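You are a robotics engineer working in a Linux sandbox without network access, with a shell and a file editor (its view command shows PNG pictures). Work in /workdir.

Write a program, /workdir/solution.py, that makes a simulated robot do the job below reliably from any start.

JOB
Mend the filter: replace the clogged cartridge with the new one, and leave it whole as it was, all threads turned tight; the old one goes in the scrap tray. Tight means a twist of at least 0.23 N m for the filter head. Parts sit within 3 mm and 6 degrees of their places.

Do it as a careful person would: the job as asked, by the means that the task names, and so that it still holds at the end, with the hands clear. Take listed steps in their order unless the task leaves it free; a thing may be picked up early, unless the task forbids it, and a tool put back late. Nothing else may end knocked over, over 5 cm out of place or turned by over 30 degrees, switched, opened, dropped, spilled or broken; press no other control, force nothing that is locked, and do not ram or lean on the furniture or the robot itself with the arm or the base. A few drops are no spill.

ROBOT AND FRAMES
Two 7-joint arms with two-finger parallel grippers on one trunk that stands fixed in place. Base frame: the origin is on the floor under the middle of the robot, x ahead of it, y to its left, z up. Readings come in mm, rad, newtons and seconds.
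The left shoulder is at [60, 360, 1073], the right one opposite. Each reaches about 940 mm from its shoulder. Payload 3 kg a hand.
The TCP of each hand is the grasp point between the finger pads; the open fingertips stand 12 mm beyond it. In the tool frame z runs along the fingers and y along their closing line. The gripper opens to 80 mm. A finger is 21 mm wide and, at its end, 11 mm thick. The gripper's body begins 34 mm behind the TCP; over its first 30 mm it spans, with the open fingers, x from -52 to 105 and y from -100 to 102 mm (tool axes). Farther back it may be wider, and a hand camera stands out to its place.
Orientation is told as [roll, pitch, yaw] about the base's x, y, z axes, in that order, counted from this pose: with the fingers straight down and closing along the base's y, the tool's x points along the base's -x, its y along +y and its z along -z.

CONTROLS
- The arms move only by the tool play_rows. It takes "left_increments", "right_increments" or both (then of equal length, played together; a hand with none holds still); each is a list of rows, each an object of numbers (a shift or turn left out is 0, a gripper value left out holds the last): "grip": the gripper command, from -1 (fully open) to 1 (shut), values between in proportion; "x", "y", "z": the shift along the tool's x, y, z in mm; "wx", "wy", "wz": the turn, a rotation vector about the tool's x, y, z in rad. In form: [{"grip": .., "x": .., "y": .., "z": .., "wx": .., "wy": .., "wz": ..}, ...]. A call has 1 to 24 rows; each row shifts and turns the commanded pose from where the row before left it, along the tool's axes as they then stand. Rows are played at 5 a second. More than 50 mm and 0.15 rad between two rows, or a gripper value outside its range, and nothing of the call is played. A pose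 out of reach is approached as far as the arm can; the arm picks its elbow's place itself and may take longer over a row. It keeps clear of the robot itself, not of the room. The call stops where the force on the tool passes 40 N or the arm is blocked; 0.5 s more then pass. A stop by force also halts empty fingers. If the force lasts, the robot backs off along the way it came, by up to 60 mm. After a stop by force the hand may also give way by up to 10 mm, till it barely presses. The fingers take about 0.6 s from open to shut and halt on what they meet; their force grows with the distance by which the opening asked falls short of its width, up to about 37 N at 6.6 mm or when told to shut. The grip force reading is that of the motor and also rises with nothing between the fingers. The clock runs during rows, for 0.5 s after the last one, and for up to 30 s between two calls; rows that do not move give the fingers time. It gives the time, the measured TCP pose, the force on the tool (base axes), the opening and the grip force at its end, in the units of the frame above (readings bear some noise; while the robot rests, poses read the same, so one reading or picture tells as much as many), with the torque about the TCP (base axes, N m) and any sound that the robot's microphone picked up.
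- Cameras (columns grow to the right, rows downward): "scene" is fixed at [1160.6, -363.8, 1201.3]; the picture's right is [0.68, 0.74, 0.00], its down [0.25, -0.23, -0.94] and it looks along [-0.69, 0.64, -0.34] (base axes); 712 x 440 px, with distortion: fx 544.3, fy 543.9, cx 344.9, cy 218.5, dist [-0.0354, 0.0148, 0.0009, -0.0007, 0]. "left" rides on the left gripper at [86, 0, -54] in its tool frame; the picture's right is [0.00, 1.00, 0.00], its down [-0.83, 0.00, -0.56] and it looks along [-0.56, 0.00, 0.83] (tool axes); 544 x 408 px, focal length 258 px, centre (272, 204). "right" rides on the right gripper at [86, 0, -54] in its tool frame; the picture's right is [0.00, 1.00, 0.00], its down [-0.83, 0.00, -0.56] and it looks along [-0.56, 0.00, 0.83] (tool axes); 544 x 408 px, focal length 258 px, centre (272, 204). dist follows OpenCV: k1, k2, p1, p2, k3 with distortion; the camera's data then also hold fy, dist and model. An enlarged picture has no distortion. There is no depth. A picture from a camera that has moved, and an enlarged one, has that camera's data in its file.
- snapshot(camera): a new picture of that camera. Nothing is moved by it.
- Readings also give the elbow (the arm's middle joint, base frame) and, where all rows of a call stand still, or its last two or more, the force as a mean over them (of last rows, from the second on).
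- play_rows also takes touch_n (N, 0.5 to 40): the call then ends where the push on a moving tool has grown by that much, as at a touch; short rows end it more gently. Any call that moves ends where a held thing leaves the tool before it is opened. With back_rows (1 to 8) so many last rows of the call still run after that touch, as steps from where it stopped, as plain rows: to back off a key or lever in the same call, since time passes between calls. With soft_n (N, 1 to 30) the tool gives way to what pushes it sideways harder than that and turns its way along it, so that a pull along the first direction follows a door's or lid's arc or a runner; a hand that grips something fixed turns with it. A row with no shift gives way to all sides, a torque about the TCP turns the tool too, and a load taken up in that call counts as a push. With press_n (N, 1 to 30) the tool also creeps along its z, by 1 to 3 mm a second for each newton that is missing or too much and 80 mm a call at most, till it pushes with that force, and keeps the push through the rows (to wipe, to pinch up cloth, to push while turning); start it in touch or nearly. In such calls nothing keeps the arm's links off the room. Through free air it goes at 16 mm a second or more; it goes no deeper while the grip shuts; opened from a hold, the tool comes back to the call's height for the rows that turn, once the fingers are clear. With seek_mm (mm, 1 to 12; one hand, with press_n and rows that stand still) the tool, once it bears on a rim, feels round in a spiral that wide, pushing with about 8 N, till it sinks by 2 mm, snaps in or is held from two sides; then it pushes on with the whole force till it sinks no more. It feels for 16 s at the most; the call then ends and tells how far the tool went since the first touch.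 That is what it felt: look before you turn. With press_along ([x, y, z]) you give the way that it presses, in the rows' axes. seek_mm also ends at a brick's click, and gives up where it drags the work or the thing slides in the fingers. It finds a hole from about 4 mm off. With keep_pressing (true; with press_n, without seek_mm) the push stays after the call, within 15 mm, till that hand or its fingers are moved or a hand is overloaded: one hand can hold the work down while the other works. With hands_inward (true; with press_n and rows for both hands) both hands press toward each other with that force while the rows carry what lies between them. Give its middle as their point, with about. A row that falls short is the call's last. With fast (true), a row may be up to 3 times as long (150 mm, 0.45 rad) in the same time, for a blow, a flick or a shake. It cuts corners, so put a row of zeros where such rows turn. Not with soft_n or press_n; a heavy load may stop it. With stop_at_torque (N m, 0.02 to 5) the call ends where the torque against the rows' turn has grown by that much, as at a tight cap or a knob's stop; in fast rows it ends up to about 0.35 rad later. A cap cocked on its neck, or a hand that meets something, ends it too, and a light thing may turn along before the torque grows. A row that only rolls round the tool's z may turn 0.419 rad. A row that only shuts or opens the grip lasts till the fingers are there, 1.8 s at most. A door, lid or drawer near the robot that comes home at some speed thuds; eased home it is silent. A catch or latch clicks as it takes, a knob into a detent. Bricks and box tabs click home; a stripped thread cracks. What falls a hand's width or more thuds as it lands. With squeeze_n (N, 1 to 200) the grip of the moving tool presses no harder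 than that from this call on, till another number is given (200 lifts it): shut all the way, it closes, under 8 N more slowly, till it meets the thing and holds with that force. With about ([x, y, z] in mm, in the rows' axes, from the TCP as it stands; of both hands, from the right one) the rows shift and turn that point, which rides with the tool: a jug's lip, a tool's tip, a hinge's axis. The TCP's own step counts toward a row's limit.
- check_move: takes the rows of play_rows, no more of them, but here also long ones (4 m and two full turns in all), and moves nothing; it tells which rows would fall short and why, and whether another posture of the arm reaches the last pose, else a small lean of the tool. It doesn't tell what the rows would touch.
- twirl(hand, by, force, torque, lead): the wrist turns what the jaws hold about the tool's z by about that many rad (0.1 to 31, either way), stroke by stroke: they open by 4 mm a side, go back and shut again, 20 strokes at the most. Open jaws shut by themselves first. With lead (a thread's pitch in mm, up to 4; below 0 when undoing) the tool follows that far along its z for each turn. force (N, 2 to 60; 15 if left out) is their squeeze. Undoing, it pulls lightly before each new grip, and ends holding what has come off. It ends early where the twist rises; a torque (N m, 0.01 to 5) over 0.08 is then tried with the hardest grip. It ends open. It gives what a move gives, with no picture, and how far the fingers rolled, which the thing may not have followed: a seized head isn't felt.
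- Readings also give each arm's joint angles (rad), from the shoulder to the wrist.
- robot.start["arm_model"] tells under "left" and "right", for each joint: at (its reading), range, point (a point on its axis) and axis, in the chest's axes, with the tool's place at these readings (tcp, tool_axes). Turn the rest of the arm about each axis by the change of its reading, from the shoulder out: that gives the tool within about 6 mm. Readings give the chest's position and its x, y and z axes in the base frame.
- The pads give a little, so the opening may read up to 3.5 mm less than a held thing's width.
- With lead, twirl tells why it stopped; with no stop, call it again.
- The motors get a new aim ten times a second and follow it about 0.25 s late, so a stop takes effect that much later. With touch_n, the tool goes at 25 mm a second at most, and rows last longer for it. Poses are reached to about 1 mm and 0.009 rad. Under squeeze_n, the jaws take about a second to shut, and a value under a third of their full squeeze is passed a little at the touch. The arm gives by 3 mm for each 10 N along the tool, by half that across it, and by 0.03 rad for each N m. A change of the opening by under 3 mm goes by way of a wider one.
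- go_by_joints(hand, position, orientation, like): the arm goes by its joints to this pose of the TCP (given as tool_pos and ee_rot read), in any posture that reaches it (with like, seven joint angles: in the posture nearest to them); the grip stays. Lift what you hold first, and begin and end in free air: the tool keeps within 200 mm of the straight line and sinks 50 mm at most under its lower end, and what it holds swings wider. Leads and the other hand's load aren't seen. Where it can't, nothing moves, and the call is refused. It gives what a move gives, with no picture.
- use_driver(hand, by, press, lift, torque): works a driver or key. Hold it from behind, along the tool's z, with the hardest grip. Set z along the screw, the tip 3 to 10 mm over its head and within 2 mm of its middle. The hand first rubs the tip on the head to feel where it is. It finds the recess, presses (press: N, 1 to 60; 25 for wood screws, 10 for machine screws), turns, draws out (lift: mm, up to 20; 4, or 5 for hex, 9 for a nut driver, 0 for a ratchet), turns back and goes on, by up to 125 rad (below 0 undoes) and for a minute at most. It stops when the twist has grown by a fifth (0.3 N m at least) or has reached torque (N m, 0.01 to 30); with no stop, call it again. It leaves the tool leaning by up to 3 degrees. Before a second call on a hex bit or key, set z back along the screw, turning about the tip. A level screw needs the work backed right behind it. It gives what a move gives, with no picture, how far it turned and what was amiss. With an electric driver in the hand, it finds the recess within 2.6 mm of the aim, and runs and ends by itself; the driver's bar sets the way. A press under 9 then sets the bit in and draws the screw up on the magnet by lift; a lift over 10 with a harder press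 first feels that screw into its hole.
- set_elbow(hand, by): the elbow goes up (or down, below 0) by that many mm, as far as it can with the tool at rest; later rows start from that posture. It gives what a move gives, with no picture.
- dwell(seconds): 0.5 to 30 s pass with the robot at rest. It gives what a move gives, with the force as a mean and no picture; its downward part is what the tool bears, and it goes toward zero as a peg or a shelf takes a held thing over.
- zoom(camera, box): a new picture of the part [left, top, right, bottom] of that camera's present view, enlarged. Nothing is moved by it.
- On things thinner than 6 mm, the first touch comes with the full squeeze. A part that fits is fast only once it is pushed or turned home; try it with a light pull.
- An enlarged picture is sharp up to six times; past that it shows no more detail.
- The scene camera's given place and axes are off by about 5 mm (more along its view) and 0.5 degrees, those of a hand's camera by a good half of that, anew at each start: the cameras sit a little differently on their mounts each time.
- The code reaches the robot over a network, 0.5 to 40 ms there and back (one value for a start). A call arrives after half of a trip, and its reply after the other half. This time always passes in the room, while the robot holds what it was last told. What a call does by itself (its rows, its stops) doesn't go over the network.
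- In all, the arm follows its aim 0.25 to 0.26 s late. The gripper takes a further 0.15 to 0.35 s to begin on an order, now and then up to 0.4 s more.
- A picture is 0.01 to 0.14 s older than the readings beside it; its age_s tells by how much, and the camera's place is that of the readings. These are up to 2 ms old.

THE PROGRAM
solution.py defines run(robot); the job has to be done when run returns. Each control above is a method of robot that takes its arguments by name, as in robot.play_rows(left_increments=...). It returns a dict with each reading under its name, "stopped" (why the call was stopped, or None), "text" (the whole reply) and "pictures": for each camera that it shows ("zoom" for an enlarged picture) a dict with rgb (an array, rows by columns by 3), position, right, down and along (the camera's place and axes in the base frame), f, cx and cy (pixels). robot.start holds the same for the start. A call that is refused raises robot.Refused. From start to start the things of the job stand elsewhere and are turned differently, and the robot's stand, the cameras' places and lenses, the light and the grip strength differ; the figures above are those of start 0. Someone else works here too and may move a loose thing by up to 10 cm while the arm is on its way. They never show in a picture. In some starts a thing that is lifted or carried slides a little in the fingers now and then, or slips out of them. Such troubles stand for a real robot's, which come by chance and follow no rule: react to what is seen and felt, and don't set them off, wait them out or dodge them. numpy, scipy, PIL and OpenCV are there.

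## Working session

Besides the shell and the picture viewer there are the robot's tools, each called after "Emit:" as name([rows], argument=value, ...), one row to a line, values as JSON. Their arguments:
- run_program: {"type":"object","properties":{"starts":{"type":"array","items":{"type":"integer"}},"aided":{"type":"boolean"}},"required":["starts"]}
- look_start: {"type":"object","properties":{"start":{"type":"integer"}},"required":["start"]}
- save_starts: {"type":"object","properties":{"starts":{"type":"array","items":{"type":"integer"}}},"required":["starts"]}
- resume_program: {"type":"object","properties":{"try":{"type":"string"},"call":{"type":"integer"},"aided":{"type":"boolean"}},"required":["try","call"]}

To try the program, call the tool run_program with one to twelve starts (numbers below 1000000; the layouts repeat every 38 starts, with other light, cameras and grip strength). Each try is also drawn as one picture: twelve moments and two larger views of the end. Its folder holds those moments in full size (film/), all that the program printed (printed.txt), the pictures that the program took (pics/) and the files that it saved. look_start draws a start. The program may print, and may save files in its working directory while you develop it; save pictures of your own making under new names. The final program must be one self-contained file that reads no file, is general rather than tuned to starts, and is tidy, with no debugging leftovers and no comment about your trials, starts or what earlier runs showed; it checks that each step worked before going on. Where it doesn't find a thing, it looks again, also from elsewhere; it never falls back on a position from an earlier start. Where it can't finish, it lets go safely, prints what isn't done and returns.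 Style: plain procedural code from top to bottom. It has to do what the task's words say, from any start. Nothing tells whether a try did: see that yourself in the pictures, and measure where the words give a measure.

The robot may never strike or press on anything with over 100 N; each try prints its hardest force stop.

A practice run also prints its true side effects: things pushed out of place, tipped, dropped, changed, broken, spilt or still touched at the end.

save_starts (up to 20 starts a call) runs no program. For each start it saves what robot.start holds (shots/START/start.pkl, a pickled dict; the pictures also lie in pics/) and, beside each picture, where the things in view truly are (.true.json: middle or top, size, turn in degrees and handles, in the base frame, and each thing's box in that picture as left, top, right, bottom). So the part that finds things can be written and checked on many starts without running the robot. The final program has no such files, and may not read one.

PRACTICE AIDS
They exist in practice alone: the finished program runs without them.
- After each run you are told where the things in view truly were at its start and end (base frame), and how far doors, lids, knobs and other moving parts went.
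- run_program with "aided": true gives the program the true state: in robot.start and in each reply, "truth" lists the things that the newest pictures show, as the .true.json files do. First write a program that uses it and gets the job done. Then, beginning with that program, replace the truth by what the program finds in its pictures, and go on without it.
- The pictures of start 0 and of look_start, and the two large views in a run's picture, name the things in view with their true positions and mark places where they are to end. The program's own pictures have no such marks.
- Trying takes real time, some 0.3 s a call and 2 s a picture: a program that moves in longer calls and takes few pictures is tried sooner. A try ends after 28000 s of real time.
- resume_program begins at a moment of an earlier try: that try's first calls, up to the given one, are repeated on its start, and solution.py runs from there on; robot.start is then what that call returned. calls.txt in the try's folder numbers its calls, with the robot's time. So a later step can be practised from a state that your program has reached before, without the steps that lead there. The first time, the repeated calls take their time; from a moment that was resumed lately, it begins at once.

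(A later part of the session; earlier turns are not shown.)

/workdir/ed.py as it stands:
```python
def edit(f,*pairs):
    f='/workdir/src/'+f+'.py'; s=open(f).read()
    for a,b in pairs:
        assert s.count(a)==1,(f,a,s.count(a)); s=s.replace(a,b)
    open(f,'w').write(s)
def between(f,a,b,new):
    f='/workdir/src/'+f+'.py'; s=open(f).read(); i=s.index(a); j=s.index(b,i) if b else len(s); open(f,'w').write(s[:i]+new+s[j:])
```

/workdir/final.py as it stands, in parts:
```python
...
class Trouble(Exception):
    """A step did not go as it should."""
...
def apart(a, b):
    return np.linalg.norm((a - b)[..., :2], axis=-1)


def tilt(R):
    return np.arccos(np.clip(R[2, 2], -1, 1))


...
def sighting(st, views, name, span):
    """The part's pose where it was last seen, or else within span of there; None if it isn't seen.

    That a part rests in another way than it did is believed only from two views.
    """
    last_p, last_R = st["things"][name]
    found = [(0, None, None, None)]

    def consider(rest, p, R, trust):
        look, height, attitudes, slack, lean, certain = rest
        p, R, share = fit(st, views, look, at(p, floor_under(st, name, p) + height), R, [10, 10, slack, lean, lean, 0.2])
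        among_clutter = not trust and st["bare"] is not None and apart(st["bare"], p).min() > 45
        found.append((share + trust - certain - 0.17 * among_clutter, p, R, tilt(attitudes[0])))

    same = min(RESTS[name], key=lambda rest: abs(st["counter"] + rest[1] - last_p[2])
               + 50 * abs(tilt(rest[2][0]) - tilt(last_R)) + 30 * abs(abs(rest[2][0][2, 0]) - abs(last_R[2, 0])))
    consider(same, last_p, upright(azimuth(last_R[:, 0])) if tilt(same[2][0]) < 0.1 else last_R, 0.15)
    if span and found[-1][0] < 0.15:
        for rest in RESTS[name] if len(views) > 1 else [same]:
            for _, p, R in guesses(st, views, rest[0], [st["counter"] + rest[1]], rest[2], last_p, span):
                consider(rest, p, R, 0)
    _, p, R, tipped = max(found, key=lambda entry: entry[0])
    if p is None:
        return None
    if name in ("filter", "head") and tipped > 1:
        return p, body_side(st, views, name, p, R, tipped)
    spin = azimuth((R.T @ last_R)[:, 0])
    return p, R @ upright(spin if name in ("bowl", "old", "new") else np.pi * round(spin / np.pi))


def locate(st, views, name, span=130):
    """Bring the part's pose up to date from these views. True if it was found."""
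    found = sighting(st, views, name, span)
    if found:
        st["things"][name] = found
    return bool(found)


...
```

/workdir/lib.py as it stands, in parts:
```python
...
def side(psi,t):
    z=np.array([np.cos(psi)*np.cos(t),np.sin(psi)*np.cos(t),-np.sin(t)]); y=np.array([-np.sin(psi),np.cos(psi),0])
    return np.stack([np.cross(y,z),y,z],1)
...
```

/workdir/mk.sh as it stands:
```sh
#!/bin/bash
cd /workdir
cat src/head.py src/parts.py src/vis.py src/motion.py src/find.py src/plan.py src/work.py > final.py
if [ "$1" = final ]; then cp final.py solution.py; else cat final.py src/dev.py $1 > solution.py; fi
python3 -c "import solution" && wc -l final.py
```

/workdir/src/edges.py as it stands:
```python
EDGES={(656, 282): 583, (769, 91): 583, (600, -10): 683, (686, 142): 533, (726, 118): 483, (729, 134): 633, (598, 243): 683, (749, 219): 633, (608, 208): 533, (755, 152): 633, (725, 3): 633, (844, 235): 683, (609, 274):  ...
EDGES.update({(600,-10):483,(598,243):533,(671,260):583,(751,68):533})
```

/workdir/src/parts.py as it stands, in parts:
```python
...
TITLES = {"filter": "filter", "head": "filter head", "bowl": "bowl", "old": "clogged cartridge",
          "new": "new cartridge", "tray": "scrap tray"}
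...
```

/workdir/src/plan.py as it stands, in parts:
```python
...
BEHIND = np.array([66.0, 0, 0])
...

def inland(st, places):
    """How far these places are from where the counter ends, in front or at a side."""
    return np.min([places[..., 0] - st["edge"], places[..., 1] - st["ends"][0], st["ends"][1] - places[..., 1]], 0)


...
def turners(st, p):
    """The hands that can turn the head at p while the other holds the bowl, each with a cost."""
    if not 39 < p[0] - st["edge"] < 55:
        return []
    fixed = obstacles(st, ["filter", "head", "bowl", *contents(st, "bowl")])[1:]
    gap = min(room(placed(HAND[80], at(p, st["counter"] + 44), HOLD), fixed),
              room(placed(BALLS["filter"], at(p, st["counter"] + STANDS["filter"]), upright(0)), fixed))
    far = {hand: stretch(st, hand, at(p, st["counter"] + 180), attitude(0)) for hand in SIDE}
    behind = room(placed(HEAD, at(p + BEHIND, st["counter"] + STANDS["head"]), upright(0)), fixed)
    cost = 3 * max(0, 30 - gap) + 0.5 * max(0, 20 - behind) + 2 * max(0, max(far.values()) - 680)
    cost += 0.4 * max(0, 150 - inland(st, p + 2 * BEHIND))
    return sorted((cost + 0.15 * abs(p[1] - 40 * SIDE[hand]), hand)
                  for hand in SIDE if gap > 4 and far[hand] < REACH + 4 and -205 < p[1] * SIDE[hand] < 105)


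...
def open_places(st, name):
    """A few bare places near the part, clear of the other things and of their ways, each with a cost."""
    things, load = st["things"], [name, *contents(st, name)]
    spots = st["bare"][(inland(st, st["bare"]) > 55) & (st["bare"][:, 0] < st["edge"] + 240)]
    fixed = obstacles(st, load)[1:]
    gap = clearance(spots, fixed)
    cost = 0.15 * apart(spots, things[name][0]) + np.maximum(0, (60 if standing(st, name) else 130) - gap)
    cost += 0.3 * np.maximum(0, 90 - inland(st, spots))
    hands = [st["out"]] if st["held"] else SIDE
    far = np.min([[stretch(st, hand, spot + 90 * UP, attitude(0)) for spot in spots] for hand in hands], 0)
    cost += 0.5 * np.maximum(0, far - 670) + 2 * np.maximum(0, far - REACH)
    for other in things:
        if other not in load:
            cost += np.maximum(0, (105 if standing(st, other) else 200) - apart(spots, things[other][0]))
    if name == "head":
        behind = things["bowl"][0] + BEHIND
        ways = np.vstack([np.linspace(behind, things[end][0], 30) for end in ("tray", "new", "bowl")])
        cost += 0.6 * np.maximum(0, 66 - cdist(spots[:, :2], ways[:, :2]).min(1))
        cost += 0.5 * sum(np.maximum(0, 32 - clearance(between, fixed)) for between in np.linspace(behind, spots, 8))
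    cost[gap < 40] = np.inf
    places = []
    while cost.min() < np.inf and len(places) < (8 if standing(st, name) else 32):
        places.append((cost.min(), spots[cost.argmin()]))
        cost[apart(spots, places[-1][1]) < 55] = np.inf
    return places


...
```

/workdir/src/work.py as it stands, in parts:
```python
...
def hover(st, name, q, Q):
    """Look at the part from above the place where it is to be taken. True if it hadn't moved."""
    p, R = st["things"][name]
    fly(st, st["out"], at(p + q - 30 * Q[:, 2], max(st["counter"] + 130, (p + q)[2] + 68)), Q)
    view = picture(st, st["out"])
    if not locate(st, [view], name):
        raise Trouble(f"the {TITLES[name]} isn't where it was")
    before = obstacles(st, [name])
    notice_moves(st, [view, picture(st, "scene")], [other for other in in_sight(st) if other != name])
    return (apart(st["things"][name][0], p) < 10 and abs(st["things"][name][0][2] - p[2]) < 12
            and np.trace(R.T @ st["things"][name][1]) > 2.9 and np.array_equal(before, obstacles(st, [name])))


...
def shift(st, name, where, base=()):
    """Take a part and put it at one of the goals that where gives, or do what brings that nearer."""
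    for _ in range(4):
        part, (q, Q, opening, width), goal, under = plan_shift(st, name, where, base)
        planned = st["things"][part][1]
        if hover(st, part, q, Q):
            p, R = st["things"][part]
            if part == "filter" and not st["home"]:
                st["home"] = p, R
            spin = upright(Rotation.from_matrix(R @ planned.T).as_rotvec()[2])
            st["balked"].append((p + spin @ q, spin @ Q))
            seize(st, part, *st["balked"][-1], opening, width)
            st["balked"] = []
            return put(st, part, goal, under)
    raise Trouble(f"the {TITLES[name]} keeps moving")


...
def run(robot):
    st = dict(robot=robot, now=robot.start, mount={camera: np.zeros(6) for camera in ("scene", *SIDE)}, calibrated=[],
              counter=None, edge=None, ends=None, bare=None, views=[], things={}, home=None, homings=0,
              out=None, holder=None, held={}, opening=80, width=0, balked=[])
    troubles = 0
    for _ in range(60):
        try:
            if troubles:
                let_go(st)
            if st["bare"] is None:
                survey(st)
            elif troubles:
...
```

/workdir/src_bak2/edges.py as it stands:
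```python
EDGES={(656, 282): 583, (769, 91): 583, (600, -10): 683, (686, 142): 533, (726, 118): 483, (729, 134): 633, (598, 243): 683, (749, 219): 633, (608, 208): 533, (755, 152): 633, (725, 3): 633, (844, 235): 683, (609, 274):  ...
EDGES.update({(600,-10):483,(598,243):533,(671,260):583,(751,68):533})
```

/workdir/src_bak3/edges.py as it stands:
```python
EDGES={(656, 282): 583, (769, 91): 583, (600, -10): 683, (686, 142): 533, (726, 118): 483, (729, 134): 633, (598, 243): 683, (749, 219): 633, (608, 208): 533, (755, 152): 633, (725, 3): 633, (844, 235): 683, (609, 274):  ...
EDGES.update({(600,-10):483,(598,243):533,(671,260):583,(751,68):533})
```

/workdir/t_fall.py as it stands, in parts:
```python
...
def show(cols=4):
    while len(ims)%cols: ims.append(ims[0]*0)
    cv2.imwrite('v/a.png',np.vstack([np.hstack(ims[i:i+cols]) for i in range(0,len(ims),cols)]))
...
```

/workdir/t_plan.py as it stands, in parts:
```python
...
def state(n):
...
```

```bash
cd /workdir && cat t_plan.py; cat t_route.py; nproc; free -g | head -2
```

```text
import pickle,sys,json,glob,time,numpy as np,collections
import final as F
from final import *
import kin
np.set_printoptions(precision=0,suppress=True,linewidth=200)
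EDGES={}
def layout(n):
    T={}
    for f in glob.glob(f'shots/{n}/pics/*.true.json'):
        for t in json.load(open(f))['things']: T[t['name']]=t
    return T
exec(open('src/edges.py').read())
ENDS=[-200,-400,-400,-350,-250,-250,-200,-250,-250,-300,-400,-300,-200,-400,-250,-350,-200,-250,-350,-200,-250,-350,-350,-250,-350,-300,-400,-200,-250,-400,-250,-300,-300,-200,-400,-350,-300,-250]
class Robot:
    def __init__(s,start): s.start=start
def state(n):
    d=pickle.load(open(f'shots/{n}/start.pkl','rb')); d.pop('pictures'); T=layout(n)
    edge=float(EDGES[tuple(int(v) for v in T["filter bowl"]["centre"][:2])])
    st=dict(robot=Robot(d),now=d,counter=780.,edge=edge,held={},out=None,holder=None,calibrated=['left','right'],opening=80,width=0,home=None,things={})
    st['balked']=[]; st['ends']=(ENDS[n%38],640)
    st['bare']=np.array([(x,y,780.) for x in edge+np.arange(10,290,10) for y in np.arange(ENDS[n%38]+40,501,10)])
    for k,nm in (('tray','scrap tray'),('filter','filter head'),('new','new cartridge')):
        st['things'][k]=at(T[nm]['centre'],780+STANDS[k]),upright(np.radians(T[nm]['yaw']))
    st['home']=st['things']['filter']
    return st
F.use=lambda st,hand: st.update(out=hand)
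F.reachable=lambda st,hand,poses: True
def opened(st):
    g=min(at_the_edge(st,'filter'),key=lambda g:g[0]); p,R=g[1],st['things'].pop('filter')[1]
    st['things'].update(head=(p,R),bowl=(at(p,819),R),old=(at(p,835),R))
    g=min(out_of_the_way(st,'head'),key=lambda g:g[0]); st['things']['head']=g[1:]
def fall(st,name,near,rng,spread=110):
    for _ in range(1000):
        p=near+np.r_[rng.uniform(-spread,spread,2),0]; yaw=rng.uniform(0,2*np.pi)
        if name in('filter','head'): z,R=(34,lying(yaw,np.pi/2)) if rng.random()<.6 else (29,lying(yaw,rng.uniform(-.55,.55)))
        if name=='head': z,R=(12,lying(yaw,0,2.29)) if rng.random()<.8 else (34,lying(yaw,np.pi/2))
        if name not in('filter','head'): z,R=(28 if name=='bowl' else 21),lying(yaw)
        b=placed(BALLS[name],at(p,780+z),R)
        if b[:,0].min()>st['edge']+10 and (cdist(b[:,:2],(o:=obstacles(st,[name])[1:])[:,:2])-b[:,3:]-o[:,3]).min()>0:
            st['things'][name]=at(p,780+z),R; return
if __name__=='__main__':
    rng=np.random.default_rng(0); name=sys.argv[1]; res=collections.Counter()
    for n in range(38):
      for rep in range(int(sys.argv[2])):
        st=state(n); t0=time.time()
        if name=='filter':
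            g=min(at_the_edge(st,'filter'),key=lambda g:g[0]); a=rng.random()
            near=st['things']['filter'][0]*a+g[1]*(1-a)
        else:
            opened(st); near=st['things']['bowl'][0]+[50,0,0]
            if name!='old': st['things']['old']=in_the_tray(st,'old')[0][1:]
        fall(st,name,near,rng)
        steps=[]
        todo=name
        for k in range(5):
            where={'old':in_the_tray}.get(todo,out_of_the_way) if todo==name else out_of_the_way
            try: todo,way,goal,under=F.plan_shift(st,todo,where,['tray'] if where is in_the_tray else [])
            except Trouble: steps.append('NONE'); break
            p,R=st['things'][todo]; q,Q,opening,width=way; tool=(p+q,Q); load=[todo,*contents(st,todo)]
            c,e,E=best_goal(st,st['out'],tool,(p,R),opening,goal(st,todo),obstacles(st,load+under))
            S=E@tool[1].T
            for o in load: st['things'][o]=e+S@(st['things'][o][0]-tool[0]),S@st['things'][o][1]
            if tilt(st['things'][todo][1])<.5: st['things'][todo]=st['things'][todo][0],upright(azimuth(st['things'][todo][1][:,0]))
            steps.append(goal.__name__[:4] if todo==name else 'clear')
            if todo==name and (standing(st,name) or goal is in_the_tray): break
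            todo=name
        else: steps.append('LOOP')
        res[' '.join(steps)]+=1
        if len(sys.argv)>3 and ('NONE' in steps or 'LOOP' in steps): print(n,steps,st['edge'],{k:(v[0][:2],round(azimuth(v[1][:,2]),1),round(v[1][2,0],1)) for k,v in st['things'].items() if k in(name,'tray')},f'{time.time()-t0:.1f}')
    print(name,res.most_common())
from t_plan import *
ims=[]; COL=dict(filter=(0,0,0),head=(0,140,255),old=(0,90,90),new=(0,170,0),tray=(0,0,200),bowl=(255,100,0))
def setpose(st,h,p,R): st['now']=dict(st['now'],**{h+'_tool_pos':p,h+'_ee_rot':Rotation.from_matrix(R@FINGERS_DOWN).as_euler('xyz')})
def px(st,p): return (int(200-p[1]*.45),int(190-(p[0]-st['edge'])*.45))
def do(st,im,name,where,base):
    part,way,goal,under=F.plan_shift(st,name,where,base); p,R=st['things'][part]; q,Q,opening,width=way
    setpose(st,st['out'],p+q,Q); st['opening']=opening; note_hold(st,{part:(p,R)})
    c,e,E=best_goal(st,st['out'],(p+q,Q),(p,R),opening,goal(st,part),obstacles(st,[part]+under))
    t=time.time(); r=route(st,e,E); t=time.time()-t
    low=min(z[0][2] for z in r)
    for a,b in zip(r,r[1:]): cv2.line(im,px(st,a[0]),px(st,b[0]),COL[part],1+2*int(min(a[0][2],b[0][2])-780-{'head':58,'filter':123}.get(part,89)>60))
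    setpose(st,st['out'],e,E); st['things'].update(in_hand(st)); st['held']={}
    cv2.circle(im,px(st,e),9,COL[part],1)
    return f"{part}:{goal.__name__[:7]}:{st['out'][0]}{np.pi-tilt(E):.1f}:{len(r)}:{t:.1f}s"
for n in (range(int(sys.argv[1]),int(sys.argv[2])) if len(sys.argv)==3 else map(int,sys.argv[1:])):
    st=state(n); im=np.full((200,400,3),255,np.uint8); cv2.line(im,(0,190),(400,190),(0,0,0)); T=st['things']; out=[]
    for b in placed(TRAY,*T['tray'])[:-2]: cv2.circle(im,px(st,b),1,COL['tray'])
    cv2.circle(im,px(st,T['new'][0]),9,COL['new'],-1); cv2.circle(im,px(st,T['filter'][0]),12,(150,150,150),-1)
    if not turners(st,T['filter'][0]): out.append(do(st,im,'filter',at_the_edge,[]))
    p,R=T.pop('filter'); T.update(head=(p+[0,0,30],R),bowl=(at(p,819),R),old=(at(p,835),R))
    st['out']=h=turners(st,p)[0][1]; Q=attitude(easy_yaw(st,h,p)+1.57); T['head']=T['head'][0],upright(heading(Q)); setpose(st,h,T['head'][0]+[0,0,2],Q); st['opening']=40; note_hold(st,{'head':T['head']})
    c,e,E=best_goal(st,h,pose(st,h),T['head'],40,out_of_the_way(st,'head'),obstacles(st,['head'])); r=route(st,e,E)
    out.append(f"[{st['edge']:.0f} y{p[1]:.0f} {h[0]} park {e[:2]} c{c:.0f}]")
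    for a,b in zip(r,r[1:]): cv2.line(im,px(st,a[0]),px(st,b[0]),(200,0,200),1+2*int(min(a[0][2],b[0][2])>898))
    setpose(st,h,e,E); T.update(in_hand(st)); st['held']={}; cv2.circle(im,px(st,e),13,COL['head'],-1)
    out+= [do(st,im,'old',in_the_tray,['tray']),do(st,im,'new',in_the_bowl,['bowl']),do(st,im,'head',on_the_bowl,['bowl','new'])]
    print(n,*out); cv2.putText(im,str(n),(3,14),0,.5,(0,0,255),1); ims.append(im)
while len(ims)%4: ims.append(ims[0]*0)
cv2.imwrite(f'v/r{sys.argv[1]}.png',np.vstack([np.hstack(ims[i:i+4]) for i in range(0,len(ims),4)]))
2
               total        used        free      shared  buff/cache   available
Mem:               3           0           3           0           0           3
```

```bash
cd /workdir && cat > t_sta.py <<'EOF'
from t_plan import *
for n in range(38):
    st=state(n); T=st['things']
    opts=[(y,turners(st,np.array([st['edge']+47,y,901.]))) for y in range(-190,201,10)]
    opts=[(y,t[0][0]+0.1*apart(np.array([st['edge']+47,y,0]),T['filter'][0]),t[0][1][0]) for y,t in opts if t and y>st['ends'][0]+35]
    b=min(opts,key=lambda o:o[1]); s=f"{n:2d} edge {st['edge']:.0f} end {st['ends'][0]} tray {T['tray'][0][:2]} new {T['new'][0][:2]} best y{b[0]} c{b[1]:.0f} d{b[0]-st['ends'][0]}"
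    far=[o for o in opts if o[0]-st['ends'][0]>=260]
    if b[0]-st['ends'][0]<260: s+=' | '+' '.join(f"{y}:{c:.0f}{h}" for y,c,h in opts[::2])
    print(s)
EOF
python3 t_sta.py
```

```text
 0 edge 583 end -200 tray [710. -15.] new [811. 323.] best y120 c40 d320
 1 edge 583 end -400 tray [ 782. -110.] new [858.  28.] best y40 c15 d440
 2 edge 483 end -400 tray [ 610. -215.] new [725. -96.] best y-40 c8 d360
 3 edge 533 end -350 tray [685. -90.] new [692.  42.] best y100 c20 d450
 4 edge 483 end -250 tray [554.  86.] new [577. 282.] best y-90 c37 d160 | -190:107l -170:94l -150:82l -130:69l -110:57l -90:37r -70:80r -50:97r -30:99r
 5 edge 633 end -250 tray [760. -65.] new [851. 203.] best y70 c13 d320
 6 edge 533 end -200 tray [643.  61.] new [686. 254.] best y-90 c62 d110 | -160:114l -140:101l -120:88l -100:63r -80:70r -60:76r -40:95r -20:127r 170:116r 190:91r
 7 edge 633 end -250 tray [760. -65.] new [704. 111.] best y30 c93 d280
 8 edge 533 end -250 tray [660. -65.] new [609.  49.] best y150 c35 d400
 9 edge 633 end -300 tray [ 760. -115.] new [903. 124.] best y40 c13 d340
10 edge 633 end -400 tray [ 760. -215.] new [867.  11.] best y40 c6 d440
11 edge 683 end -300 tray [759.  67.] new [907.  47.] best y-100 c205 d200 | -100:205r
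12 edge 533 end -200 tray [744. 139.] new [742. 325.] best y40 c24 d240 | -160:117l -140:105l -120:92l -100:67r -80:54r -60:41r -40:32r -20:33r 0:34l 20:29l 40:24l 60:27l 80:36l 100:40l 120:50r 140:47r 160:43r 180:43r 200:49r
13 edge 633 end -400 tray [ 832. -115.] new [715.  98.] best y-30 c7 d370
14 edge 583 end -250 tray [710. -65.] new [808.  58.] best y70 c13 d320
15 edge 583 end -350 tray [ 710. -165.] new [772. -46.] best y40 c4 d390
16 edge 533 end -200 tray [722. 105.] new [728. 307.] best y-40 c29 d160 | -160:115l -140:102l -120:89l -100:64r -80:51r -60:38r -40:29r -20:30r 0:32l 20:36l 40:38l 60:39l 80:38l 100:38l 120:49r 140:48r 160:48r 180:47r 200:52r
17 edge 533 end -250 tray [660. -65.] new [767. 183.] best y70 c13 d320
18 edge 583 end -350 tray [ 710. -165.] new [662.  16.] best y120 c35 d470
19 edge 583 end -200 tray [710. -15.] new [663. 303.] best y120 c42 d320
20 edge 533 end -250 tray [652.   1.] new [743. 198.] best y130 c49 d380
21 edge 483 end -350 tray [ 610. -165.] new [595.  68.] best y-30 c20 d320
22 edge 633 end -350 tray [807. -61.] new [886. 141.] best y60 c11 d410
23 edge 583 end -250 tray [682.  53.] new [811. 108.] best y-100 c64 d150 | -180:156l -160:116l -140:83l -120:70l -100:64r -80:107r -60:104r 130:129r 150:118r 170:140r
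24 edge 483 end -350 tray [677. -22.] new [547.  39.] best y-100 c43 d250 | -190:72l -170:67l -150:62l -130:58l -110:54l -90:44r -70:52r -50:93r 120:104r 140:64r 160:47r 180:51r 200:54r
25 edge 633 end -300 tray [766.  -8.] new [719. 121.] best y-120 c105 d180 | -130:119l -110:113l -90:127r -70:122r 70:117l
26 edge 583 end -400 tray [765. -29.] new [671.  78.] best y-40 c42 d360
27 edge 583 end -200 tray [710. -15.] new [762. 191.] best y120 c37 d320
28 edge 583 end -250 tray [710. -65.] new [679. 135.] best y60 c43 d310
29 edge 483 end -400 tray [ 630. -148.] new [557.  76.] best y-40 c12 d360
30 edge 633 end -250 tray [760. -65.] new [733. 237.] best y70 c14 d320
31 edge 533 end -300 tray [ 660. -115.] new [638.  30.] best y100 c28 d400
32 edge 583 end -300 tray [661.  -5.] new [824. 110.] best y170 c71 d470
33 edge 583 end -200 tray [647.  80.] new [762.  86.] best y-130 c94 d70 | -160:133l -140:100l -120:104l -100:112r -80:103r -60:99r -40:97r
34 edge 683 end -400 tray [ 810. -215.] new [767.  33.] best y-60 c72 d340
35 edge 583 end -350 tray [ 710. -165.] new [845. 145.] best y-30 c17 d320
36 edge 533 end -300 tray [632.  36.] new [655. 223.] best y-130 c52 d170 | -190:81l -170:69l -150:56l -130:52l -110:82l -90:100r -70:103r 150:120r 170:112r 190:92r
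37 edge 583 end -250 tray [710. -65.] new [844. 177.] best y70 c22 d320
```

```bash
cd /workdir && python3 - <<'EOF'
from ed import *
edit('plan',
('''def inland(st, places):
    """How far these places are from where the counter ends, in front or at a side."""
    return np.min([places[..., 0] - st["edge"], places[..., 1] - st["ends"][0], st["ends"][1] - places[..., 1]], 0)
''','''def from_the_ends(st, places):
    return np.minimum(places[..., 1] - st["ends"][0], st["ends"][1] - places[..., 1])


def inland(st, places):
    """How far these places are from where the counter ends, in front or at a side."""
    return np.minimum(places[..., 0] - st["edge"], from_the_ends(st, places))
'''),
("    cost += 0.4 * max(0, 150 - inland(st, p + 2 * BEHIND))\n","    cost += 0.4 * max(0, 300 - from_the_ends(st, p))\n"),
("    cost += 0.3 * np.maximum(0, 90 - inland(st, spots))\n","    cost += 0.3 * np.maximum(0, 90 - inland(st, spots)) + 0.2 * np.maximum(0, 220 - from_the_ends(st, spots))\n"),
)
edit('find',
('''        found.append((share + trust - certain - 0.17 * among_clutter, p, R, tilt(attitudes[0])))
''','''        doubt = 0.17 * among_clutter + 0.1 * sum(apart(place, p) < 45 for place in st["missed"])
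        found.append((share + trust - certain - doubt, p, R, tilt(attitudes[0])))
'''),
("    That a part rests in another way than it did is believed only from two views.\n","    That a part rests in another way than it did is believed only from two views. Among other\n    things, or where a closer look has missed it, more of its outline must show.\n"))
edit('work',
('''    if not locate(st, [view], name):
        raise Trouble(f"the {TITLES[name]} isn't where it was")
''','''    if not locate(st, [view], name):
        st["missed"].append(p)
        raise Trouble(f"the {TITLES[name]} isn't where it was")
'''),
('''            st["balked"] = []
''','''            st.update(balked=[], missed=[])
'''),
("width=0, balked=[])","width=0, balked=[], missed=[])"))
EOF
sed -i "s/st\['balked'\]=\[\];/st['balked']=[]; st['missed']=[];/" t_plan.py; ./mk.sh; python3 t_sta.py | cut -c1-90 | awk '{print $1,$(NF-2),$(NF-1),$NF}' | head -0; (python3 t_route.py 0 20 > v/r0.txt &  python3 t_route.py 20 38 > v/r20.txt; wait); cat v/r0.txt v/r20.txt | cut -c1-200
```

```text
1416 final.py
0 filter:at_the_:l0.0:13:0.5s [583 y120 r park [ 723. -130.] c170] old:in_the_:r0.0:16:1.7s new:in_the_:l0.0:23:2.0s head:on_the_:r0.0:27:1.8s
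1 filter:at_the_:l0.0:12:0.6s [583 y40 l park [703. 120.] c36] old:in_the_:r0.0:19:2.1s new:in_the_:l0.5:18:2.6s head:on_the_:l0.0:17:1.3s
2 filter:at_the_:l0.0:7:0.5s [483 y-40 r park [603.  40.] c38] old:in_the_:r0.0:19:2.2s new:in_the_:r0.0:17:1.4s head:on_the_:r0.0:17:0.8s
3 filter:at_the_:l0.0:10:0.4s [533 y100 l park [653. 180.] c36] old:in_the_:l0.0:21:2.4s new:in_the_:l0.0:12:1.1s head:on_the_:l0.0:12:1.2s
4 filter:at_the_:l0.0:22:1.3s [483 y-90 r park [663. -30.] c44] old:in_the_:r0.0:19:2.0s new:in_the_:l0.0:35:4.4s head:on_the_:r0.0:14:1.5s
5 filter:at_the_:l0.0:7:0.3s [633 y70 l park [723. 170.] c38] old:in_the_:r0.0:16:1.3s new:in_the_:l0.2:19:2.0s head:on_the_:l0.0:18:1.0s
6 filter:at_the_:l0.0:5:0.2s [533 y190 r park [763. -50.] c141] old:in_the_:r0.0:16:1.5s new:in_the_:l0.0:12:0.9s head:on_the_:r0.0:26:2.4s
7 filter:at_the_:l0.0:22:1.0s [633 y30 l park [793. 170.] c50] old:in_the_:r0.0:13:1.0s new:in_the_:l0.0:15:0.6s head:on_the_:l0.0:17:2.0s
8 filter:at_the_:l0.0:7:0.2s [533 y150 r park [713.  50.] c58] old:in_the_:r0.0:22:1.7s new:in_the_:r0.0:15:1.3s head:on_the_:r0.0:16:1.7s
9 filter:at_the_:l0.0:11:0.7s [633 y40 l park [753. 120.] c39] old:in_the_:r0.0:18:1.2s new:in_the_:l0.5:19:1.9s head:on_the_:l0.0:14:0.7s
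10 filter:at_the_:r0.0:6:0.2s [633 y40 l park [753. 120.] c38] old:in_the_:r0.0:25:3.3s new:in_the_:r0.6:15:1.5s head:on_the_:l0.0:13:0.8s
11 filter:at_the_:l0.2:28:1.3s [683 y-100 r park [ 793. -190.] c60] old:in_the_:r0.2:20:0.9s new:in_the_:l0.9:20:1.6s head:on_the_:r0.0:14:0.6s
12 filter:at_the_:l0.0:14:0.7s [533 y100 l park [613. 200.] c45] old:in_the_:l0.0:14:1.9s new:in_the_:l0.0:24:3.1s head:on_the_:l0.0:15:0.8s
13 filter:at_the_:r0.0:5:0.1s [633 y-30 r park [ 693. -140.] c52] old:in_the_:r0.2:15:1.6s new:in_the_:l0.0:18:0.8s head:on_the_:r0.0:16:0.5s
14 filter:at_the_:l0.0:8:0.4s [583 y70 l park [703. 150.] c36] old:in_the_:l0.0:16:1.9s new:in_the_:l0.2:14:1.7s head:on_the_:l0.0:13:0.8s
15 filter:at_the_:l0.0:4:0.2s [583 y40 l park [703. 120.] c32] old:in_the_:r0.0:21:1.6s new:in_the_:r0.0:15:1.4s head:on_the_:l0.0:13:0.9s
16 filter:at_the_:l0.0:13:0.5s [533 y100 l park [613. 200.] c45] old:in_the_:l0.0:12:1.2s new:in_the_:l0.0:22:2.3s head:on_the_:l0.0:16:1.0s
17 filter:at_the_:r0.0:8:0.4s [533 y70 l park [623. 170.] c37] old:in_the_:l0.0:16:1.5s new:in_the_:l0.0:18:2.1s head:on_the_:l0.0:15:0.9s
18 filter:at_the_:l0.0:9:0.5s [583 y120 r park [763. -50.] c70] old:in_the_:r0.0:27:2.6s new:in_the_:r0.0:17:0.9s head:on_the_:r0.0:20:1.9s
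19 filter:at_the_:l0.0:15:0.6s [583 y120 r park [ 723. -130.] c170] old:in_the_:r0.0:16:1.3s new:in_the_:l0.0:20:1.4s head:on_the_:r0.0:27:1.6s
20 filter:at_the_:l0.3:19:1.0s [533 y130 r park [683. 110.] c84] old:in_the_:r0.0:15:1.5s new:in_the_:l0.0:15:1.4s head:on_the_:l0.0:9:0.9s
21 filter:at_the_:l0.0:14:0.5s [483 y-30 r park [693.  20.] c47] old:in_the_:r0.0:16:1.7s new:in_the_:r0.0:14:1.3s head:on_the_:r0.0:14:1.1s
22 filter:at_the_:l0.0:7:0.2s [633 y60 l park [723. 160.] c36] old:in_the_:r0.2:16:1.4s new:in_the_:l0.5:18:1.8s head:on_the_:l0.0:16:1.0s
23 filter:at_the_:l0.0:10:0.3s [583 y150 r park [ 783. -110.] c154] old:in_the_:r0.0:15:1.2s new:in_the_:l0.2:17:1.9s head:on_the_:r0.0:25:2.6s
24 filter:at_the_:l0.0:14:0.9s [483 y160 r park [683. 120.] c70] old:in_the_:r0.0:21:2.9s new:in_the_:r0.0:20:1.0s head:on_the_:r0.0:14:1.4s
25 filter:at_the_:l0.0:20:0.9s [633 y60 l park [803. 190.] c67] old:in_the_:l0.3:12:0.9s new:in_the_:l0.0:13:0.9s head:on_the_:l0.0:17:2.3s
26 filter:at_the_:l0.0:16:0.8s [583 y-40 r park [ 643. -150.] c82] old:in_the_:r0.0:11:1.3s new:in_the_:r0.0:18:1.0s head:on_the_:r0.0:17:0.8s
27 filter:at_the_:l0.0:11:0.7s [583 y120 r park [ 723. -130.] c172] old:in_the_:r0.0:16:2.2s new:in_the_:l0.0:13:1.7s head:on_the_:r0.0:27:2.2s
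28 filter:at_the_:l0.0:13:0.9s [583 y60 l park [783. 130.] c48] old:in_the_:r0.0:15:1.0s new:in_the_:l0.0:12:0.6s head:on_the_:l0.0:15:1.2s
29 filter:at_the_:l0.0:10:0.4s [483 y-40 r park [653.   0.] c46] old:in_the_:r0.0:15:1.9s new:in_the_:r0.0:19:0.8s head:on_the_:l0.0:20:1.2s
30 filter:at_the_:l0.0:9:0.5s [633 y70 l park [793. 150.] c49] old:in_the_:r0.0:16:1.4s new:in_the_:l0.0:26:1.3s head:on_the_:l0.0:14:1.6s
31 filter:at_the_:l0.0:10:0.6s [533 y100 l park [653. 180.] c38] old:in_the_:l0.0:25:2.6s new:in_the_:l0.0:12:1.3s head:on_the_:l0.0:13:1.4s
32 filter:at_the_:l0.0:6:0.3s [583 y170 r park [793. -70.] c104] old:in_the_:l0.0:20:1.3s new:in_the_:l0.2:17:1.7s head:on_the_:r0.0:23:2.9s
33 filter:at_the_:l0.0:21:1.1s [583 y-30 r park [753. -60.] c61] old:in_the_:r0.0:16:0.9s new:in_the_:l0.0:16:1.4s head:on_the_:r0.0:11:1.0s
34 filter:at_the_:r0.0:4:0.2s [683 y-60 r park [ 813. -330.] c161] old:in_the_:r0.0:18:0.9s new:in_the_:r0.3:13:1.2s head:on_the_:r0.0:26:2.2s
35 filter:at_the_:l0.2:12:0.5s [583 y-30 r park [673.  70.] c39] old:in_the_:r0.0:16:1.4s new:in_the_:l0.2:23:2.5s head:on_the_:l0.0:15:0.9s
36 filter:at_the_:l0.0:17:0.8s [533 y190 r park [743. -20.] c100] old:in_the_:r0.0:18:1.3s new:in_the_:l0.0:9:0.9s head:on_the_:r0.0:23:2.9s
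37 filter:at_the_:l0.2:14:0.8s [583 y70 l park [673. 170.] c33] old:in_the_:r0.0:16:1.3s new:in_the_:l0.2:20:2.0s head:on_the_:l0.0:15:0.9s
```

Emit:
run_program(starts=[82,88,92,99,100,101,109,112,80,87,76,110], aided=true)

```text
start 82: the program ran to its end; ended at 730 s after 396 calls; force stops 0; side effects: none; picture: runs/033_start82/film.png
truly, at the start (base frame, mm): filter bowl middle [598.0, 243.0, 819.0], turned -131.0 degrees; new cartridge middle [686.0, 254.0, 830.0], turned 106.0 degrees; filter head middle [598.0, 243.0, 879.0], turned -131.0 degrees; tray top [643.0, 61.0, 784.0], turned 106.0 degrees; scrap tray middle [643.0, 61.0, 792.0], turned 106.0 degrees
truly, at the end (base frame, mm): filter bowl middle [597.0, 241.0, 819.0], turned -131.0 degrees; filter head middle [597.0, 241.0, 879.0], turned -131.0 degrees; clogged cartridge middle [642.0, 60.0, 834.0], turned -135.0 degrees; tray top [643.0, 61.0, 784.0], turned 106.0 degrees
truly, parts that move: right upper drawer slides from 0 (shut) to 410 (open) mm: 0 at the start, 0 to 0 on the way, 0 at the end; counter cupboard door turns from 0 (shut) to 105 (open) degrees: 0 at the start, 0 to 0 on the way, 0 at the end

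start 88: the program ran to its end; ended at 719 s after 384 calls; force stops 0; side effects: none; picture: runs/033_start88/film.png
truly, at the start (base frame, mm): filter bowl middle [609.0, 274.0, 819.0], turned -93.0 degrees; new cartridge middle [742.0, 325.0, 830.0], turned 116.0 degrees; filter head middle [609.0, 274.0, 879.0], turned -93.0 degrees; tray top [744.0, 139.0, 784.0], turned 63.0 degrees; scrap tray middle [744.0, 139.0, 792.0], turned 63.0 degrees
truly, at the end (base frame, mm): filter bowl middle [609.0, 275.0, 819.0], turned -93.0 degrees; new cartridge middle [610.0, 275.0, 835.0], turned 117.0 degrees; filter head middle [609.0, 275.0, 879.0], turned -94.0 degrees; clogged cartridge middle [743.0, 139.0, 834.0], turned -90.0 degrees; tray top [744.0, 139.0, 784.0], turned 63.0 degrees
truly, parts that move: right upper drawer slides from 0 (shut) to 410 (open) mm: 0 at the start, 0 to 0 on the way, 0 at the end; counter cupboard door turns from 0 (shut) to 105 (open) degrees: 0 at the start, 0 to 0 on the way, 0 at the end
Trouble: the filter head isn't felt where it was seen

start 92: the program ran to its end; ended at 694 s after 387 calls; force stops 0; side effects: none; picture: runs/033_start92/film.png
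truly, at the start (base frame, mm): filter bowl middle [641.0, 243.0, 819.0], turned -57.0 degrees; new cartridge middle [728.0, 307.0, 830.0], turned 141.0 degrees; filter head middle [641.0, 243.0, 879.0], turned -57.0 degrees; tray top [722.0, 105.0, 784.0], turned -101.0 degrees
truly, at the end (base frame, mm): filter bowl middle [640.0, 241.0, 819.0], turned -57.0 degrees; filter head middle [640.0, 241.0, 879.0], turned -57.0 degrees; clogged cartridge middle [721.0, 108.0, 834.0], turned -66.0 degrees; tray top [722.0, 105.0, 784.0], turned -100.0 degrees
truly, parts that move: right upper drawer slides from 0 (shut) to 410 (open) mm: 0 at the start, 0 to 0 on the way, 0 at the end; counter cupboard door turns from 0 (shut) to 105 (open) degrees: 0 at the start, 0 to 0 on the way, 0 at the end

start 99: the program ran to its end; ended at 673 s after 348 calls; force stops 0; side effects: none; picture: runs/033_start99/film.png
truly, at the start (base frame, mm): filter bowl middle [671.0, 260.0, 819.0], turned -88.0 degrees; new cartridge middle [811.0, 108.0, 830.0], turned 114.0 degrees; filter head middle [671.0, 260.0, 879.0], turned -88.0 degrees; tray top [682.0, 53.0, 784.0], turned -148.0 degrees; scrap tray middle [682.0, 53.0, 792.0], turned -148.0 degrees
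truly, at the end (base frame, mm): filter bowl middle [669.0, 260.0, 819.0], turned -91.0 degrees; filter head middle [669.0, 260.0, 879.0], turned -89.0 degrees; clogged cartridge middle [678.0, 52.0, 834.0], turned -91.0 degrees; tray top [682.0, 53.0, 784.0], turned -148.0 degrees
truly, parts that move: right upper drawer slides from 0 (shut) to 410 (open) mm: 0 at the start, 0 to 0 on the way, 0 at the end; counter cupboard door turns from 0 (shut) to 105 (open) degrees: 0 at the start, 0 to 0 on the way, 0 at the end

start 100: the program ran to its end; ended at 672 s after 350 calls; force stops 0; side effects: none; picture: runs/033_start100/film.png
truly, at the start (base frame, mm): filter bowl middle [703.0, 142.0, 819.0], turned -107.0 degrees; new cartridge middle [547.0, 39.0, 830.0], turned 36.0 degrees; filter head middle [703.0, 142.0, 879.0], turned -107.0 degrees; tray top [677.0, -22.0, 784.0], turned -140.0 degrees; scrap tray middle [677.0, -22.0, 792.0], turned -140.0 degrees
truly, at the end (base frame, mm): filter bowl middle [703.0, 141.0, 819.0], turned -111.0 degrees; filter head middle [703.0, 141.0, 879.0], turned -107.0 degrees; clogged cartridge middle [676.0, -24.0, 834.0], turned -114.0 degrees; tray top [677.0, -22.0, 784.0], turned -140.0 degrees
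truly, parts that move: right upper drawer slides from 0 (shut) to 410 (open) mm: 0 at the start, 0 to 0 on the way, 0 at the end; counter cupboard door turns from 0 (shut) to 105 (open) degrees: 0 at the start, 0 to 0 on the way, 0 at the end

start 101: the program ran to its end; ended at 700 s after 363 calls; force stops 0; side effects: none; picture: runs/033_start101/film.png
truly, at the start (base frame, mm): filter bowl middle [819.0, 208.0, 819.0], turned -52.0 degrees; new cartridge middle [719.0, 121.0, 830.0], turned 3.0 degrees; filter head middle [819.0, 208.0, 879.0], turned -52.0 degrees; tray top [766.0, -8.0, 784.0], turned -22.0 degrees; scrap tray middle [766.0, -8.0, 792.0], turned -22.0 degrees
truly, at the end (base frame, mm): filter bowl middle [819.0, 206.0, 819.0], turned -52.0 degrees; filter head middle [819.0, 206.0, 879.0], turned -52.0 degrees; clogged cartridge middle [767.0, -9.0, 834.0], turned -44.0 degrees; tray top [766.0, -8.0, 784.0], turned -22.0 degrees
truly, parts that move: right upper drawer slides from 0 (shut) to 410 (open) mm: 0 at the start, 0 to 0 on the way, 0 at the end; counter cupboard door turns from 0 (shut) to 105 (open) degrees: 0 at the start, 0 to 0 on the way, 0 at the end

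start 109: the program ran to its end; ended at 694 s after 361 calls; force stops 0; side effects: none; picture: runs/033_start109/film.png
truly, at the start (base frame, mm): filter bowl middle [771.0, 205.0, 819.0], turned -81.0 degrees; new cartridge middle [762.0, 86.0, 830.0], turned 63.0 degrees; filter head middle [771.0, 205.0, 879.0], turned -81.0 degrees; tray top [647.0, 80.0, 784.0], turned -84.0 degrees; scrap tray middle [647.0, 80.0, 792.0], turned -84.0 degrees
truly, at the end (base frame, mm): filter bowl middle [770.0, 204.0, 819.0], turned -82.0 degrees; filter head middle [770.0, 204.0, 879.0], turned -81.0 degrees; clogged cartridge middle [645.0, 81.0, 834.0], turned -65.0 degrees; tray top [647.0, 80.0, 784.0], turned -84.0 degrees
truly, parts that move: right upper drawer slides from 0 (shut) to 410 (open) mm: 0 at the start, 0 to 0 on the way, 0 at the end; counter cupboard door turns from 0 (shut) to 105 (open) degrees: 0 at the start, 0 to 0 on the way, 0 at the end

start 112: the program ran to its end; ended at 711 s after 377 calls; force stops 0; side effects: none; picture: runs/033_start112/film.png
truly, at the start (base frame, mm): filter bowl middle [751.0, 68.0, 819.0], turned -30.0 degrees; new cartridge middle [655.0, 223.0, 830.0], turned -78.0 degrees; filter head middle [751.0, 68.0, 879.0], turned -30.0 degrees; tray top [632.0, 36.0, 784.0], turned -90.0 degrees; scrap tray middle [632.0, 36.0, 792.0], turned -90.0 degrees
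truly, at the end (base frame, mm): filter bowl middle [751.0, 68.0, 819.0], turned -26.0 degrees; filter head middle [751.0, 68.0, 879.0], turned -30.0 degrees; clogged cartridge middle [631.0, 35.0, 834.0], turned -45.0 degrees; tray top [632.0, 36.0, 784.0], turned -90.0 degrees
truly, parts that move: right upper drawer slides from 0 (shut) to 410 (open) mm: 0 at the start, 0 to 0 on the way, 0 at the end; counter cupboard door turns from 0 (shut) to 105 (open) degrees: 0 at the start, 0 to 0 on the way, 0 at the end
Trouble: a part slipped out of the fingers

start 80: the program ran to its end; ended at 855 s after 469 calls; force stops 0; side effects: none; picture: runs/033_start80/film.png
truly, at the start (base frame, mm): filter bowl middle [726.0, 118.0, 819.0], turned -128.0 degrees; new cartridge middle [577.0, 282.0, 830.0], turned -142.0 degrees; filter head middle [726.0, 118.0, 879.0], turned -128.0 degrees; tray top [554.0, 86.0, 784.0], turned 108.0 degrees; scrap tray middle [554.0, 86.0, 792.0], turned 108.0 degrees
truly, at the end (base frame, mm): filter bowl middle [727.0, 118.0, 819.0], turned -131.0 degrees; filter head middle [727.0, 118.0, 879.0], turned 53.0 degrees; clogged cartridge middle [558.0, 87.0, 834.0], turned -129.0 degrees; tray top [557.0, 87.0, 784.0], turned 108.0 degrees
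truly, parts that move: right upper drawer slides from 0 (shut) to 410 (open) mm: 0 at the start, 0 to 0 on the way, 0 at the end; counter cupboard door turns from 0 (shut) to 105 (open) degrees: 0 at the start, 0 to 0 on the way, 0 at the end
Trouble: a part slipped out of the fingers
Trouble: a part slipped out of the fingers
Trouble: a part slipped out of the fingers

start 87: the program ran to its end; ended at 838 s after 448 calls; force stops 0; side effects: none; picture: runs/033_start87/film.png
truly, at the start (base frame, mm): filter bowl middle [844.0, 235.0, 819.0], turned -53.0 degrees; new cartridge middle [907.0, 47.0, 830.0], turned 56.0 degrees; filter head middle [844.0, 235.0, 879.0], turned -53.0 degrees; tray top [759.0, 67.0, 784.0], turned -178.0 degrees
truly, at the end (base frame, mm): filter bowl middle [845.0, 235.0, 819.0], turned -51.0 degrees; new cartridge middle [845.0, 235.0, 835.0], turned 57.0 degrees; filter head middle [845.0, 235.0, 879.0], turned -53.0 degrees; clogged cartridge middle [757.0, 67.0, 834.0], turned -39.0 degrees; tray top [759.0, 67.0, 784.0], turned -178.0 degrees
truly, parts that move: right upper drawer slides from 0 (shut) to 410 (open) mm: 0 at the start, 0 to 0 on the way, 0 at the end; counter cupboard door turns from 0 (shut) to 105 (open) degrees: 0 at the start, 0 to 0 on the way, 0 at the end
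Trouble: the filter head isn't felt where it was seen
Trouble: something is in the way of the clogged cartridge

start 76: the program ran to its end; ended at 727 s after 386 calls; force stops 0; side effects: none; picture: runs/033_start76/film.png
truly, at the start (base frame, mm): filter bowl middle [656.0, 282.0, 819.0], turned -55.0 degrees; new cartridge middle [811.0, 323.0, 830.0], turned -14.0 degrees; filter head middle [656.0, 282.0, 879.0], turned -55.0 degrees; tray top [710.0, -15.0, 784.0], turned 0.0 degrees; scrap tray middle [710.0, -15.0, 792.0], turned 0.0 degrees
truly, at the end (base frame, mm): filter bowl middle [656.0, 283.0, 819.0], turned -54.0 degrees; filter head middle [656.0, 283.0, 879.0], turned -54.0 degrees; clogged cartridge middle [712.0, -14.0, 834.0], turned -67.0 degrees; tray top [710.0, -15.0, 784.0], turned 0.0 degrees
truly, parts that move: right upper drawer slides from 0 (shut) to 410 (open) mm: 0 at the start, 0 to 0 on the way, 0 at the end; counter cupboard door turns from 0 (shut) to 105 (open) degrees: 0 at the start, 0 to 0 on the way, 0 at the end

start 110: the program ran to its end; ended at 818 s after 418 calls; force stops 0; side effects: none; picture: runs/033_start110/film.png
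truly, at the start (base frame, mm): filter bowl middle [755.0, -82.0, 819.0], turned -68.0 degrees; new cartridge middle [767.0, 33.0, 830.0], turned 87.0 degrees; filter head middle [755.0, -82.0, 879.0], turned -68.0 degrees; tray top [810.0, -215.0, 784.0], turned 0.0 degrees; scrap tray middle [810.0, -215.0, 792.0], turned 0.0 degrees
truly, at the end (base frame, mm): filter bowl middle [755.0, -82.0, 819.0], turned 89.0 degrees; new cartridge middle [754.0, -81.0, 835.0], turned 85.0 degrees; filter head middle [755.0, -82.0, 879.0], turned -68.0 degrees; clogged cartridge middle [807.0, -216.0, 834.0], turned 147.0 degrees; tray top [810.0, -215.0, 784.0], turned 0.0 degrees
truly, parts that move: counter cupboard door turns from 0 (shut) to 105 (open) degrees: 0 at the start, 0 to 0 on the way, 0 at the end; right upper drawer slides from 0 (shut) to 410 (open) mm: 0 at the start, 0 to 0 on the way, 0 at the end
Trouble: a part slipped out of the fingers
Trouble: a part slipped out of the fingers
```

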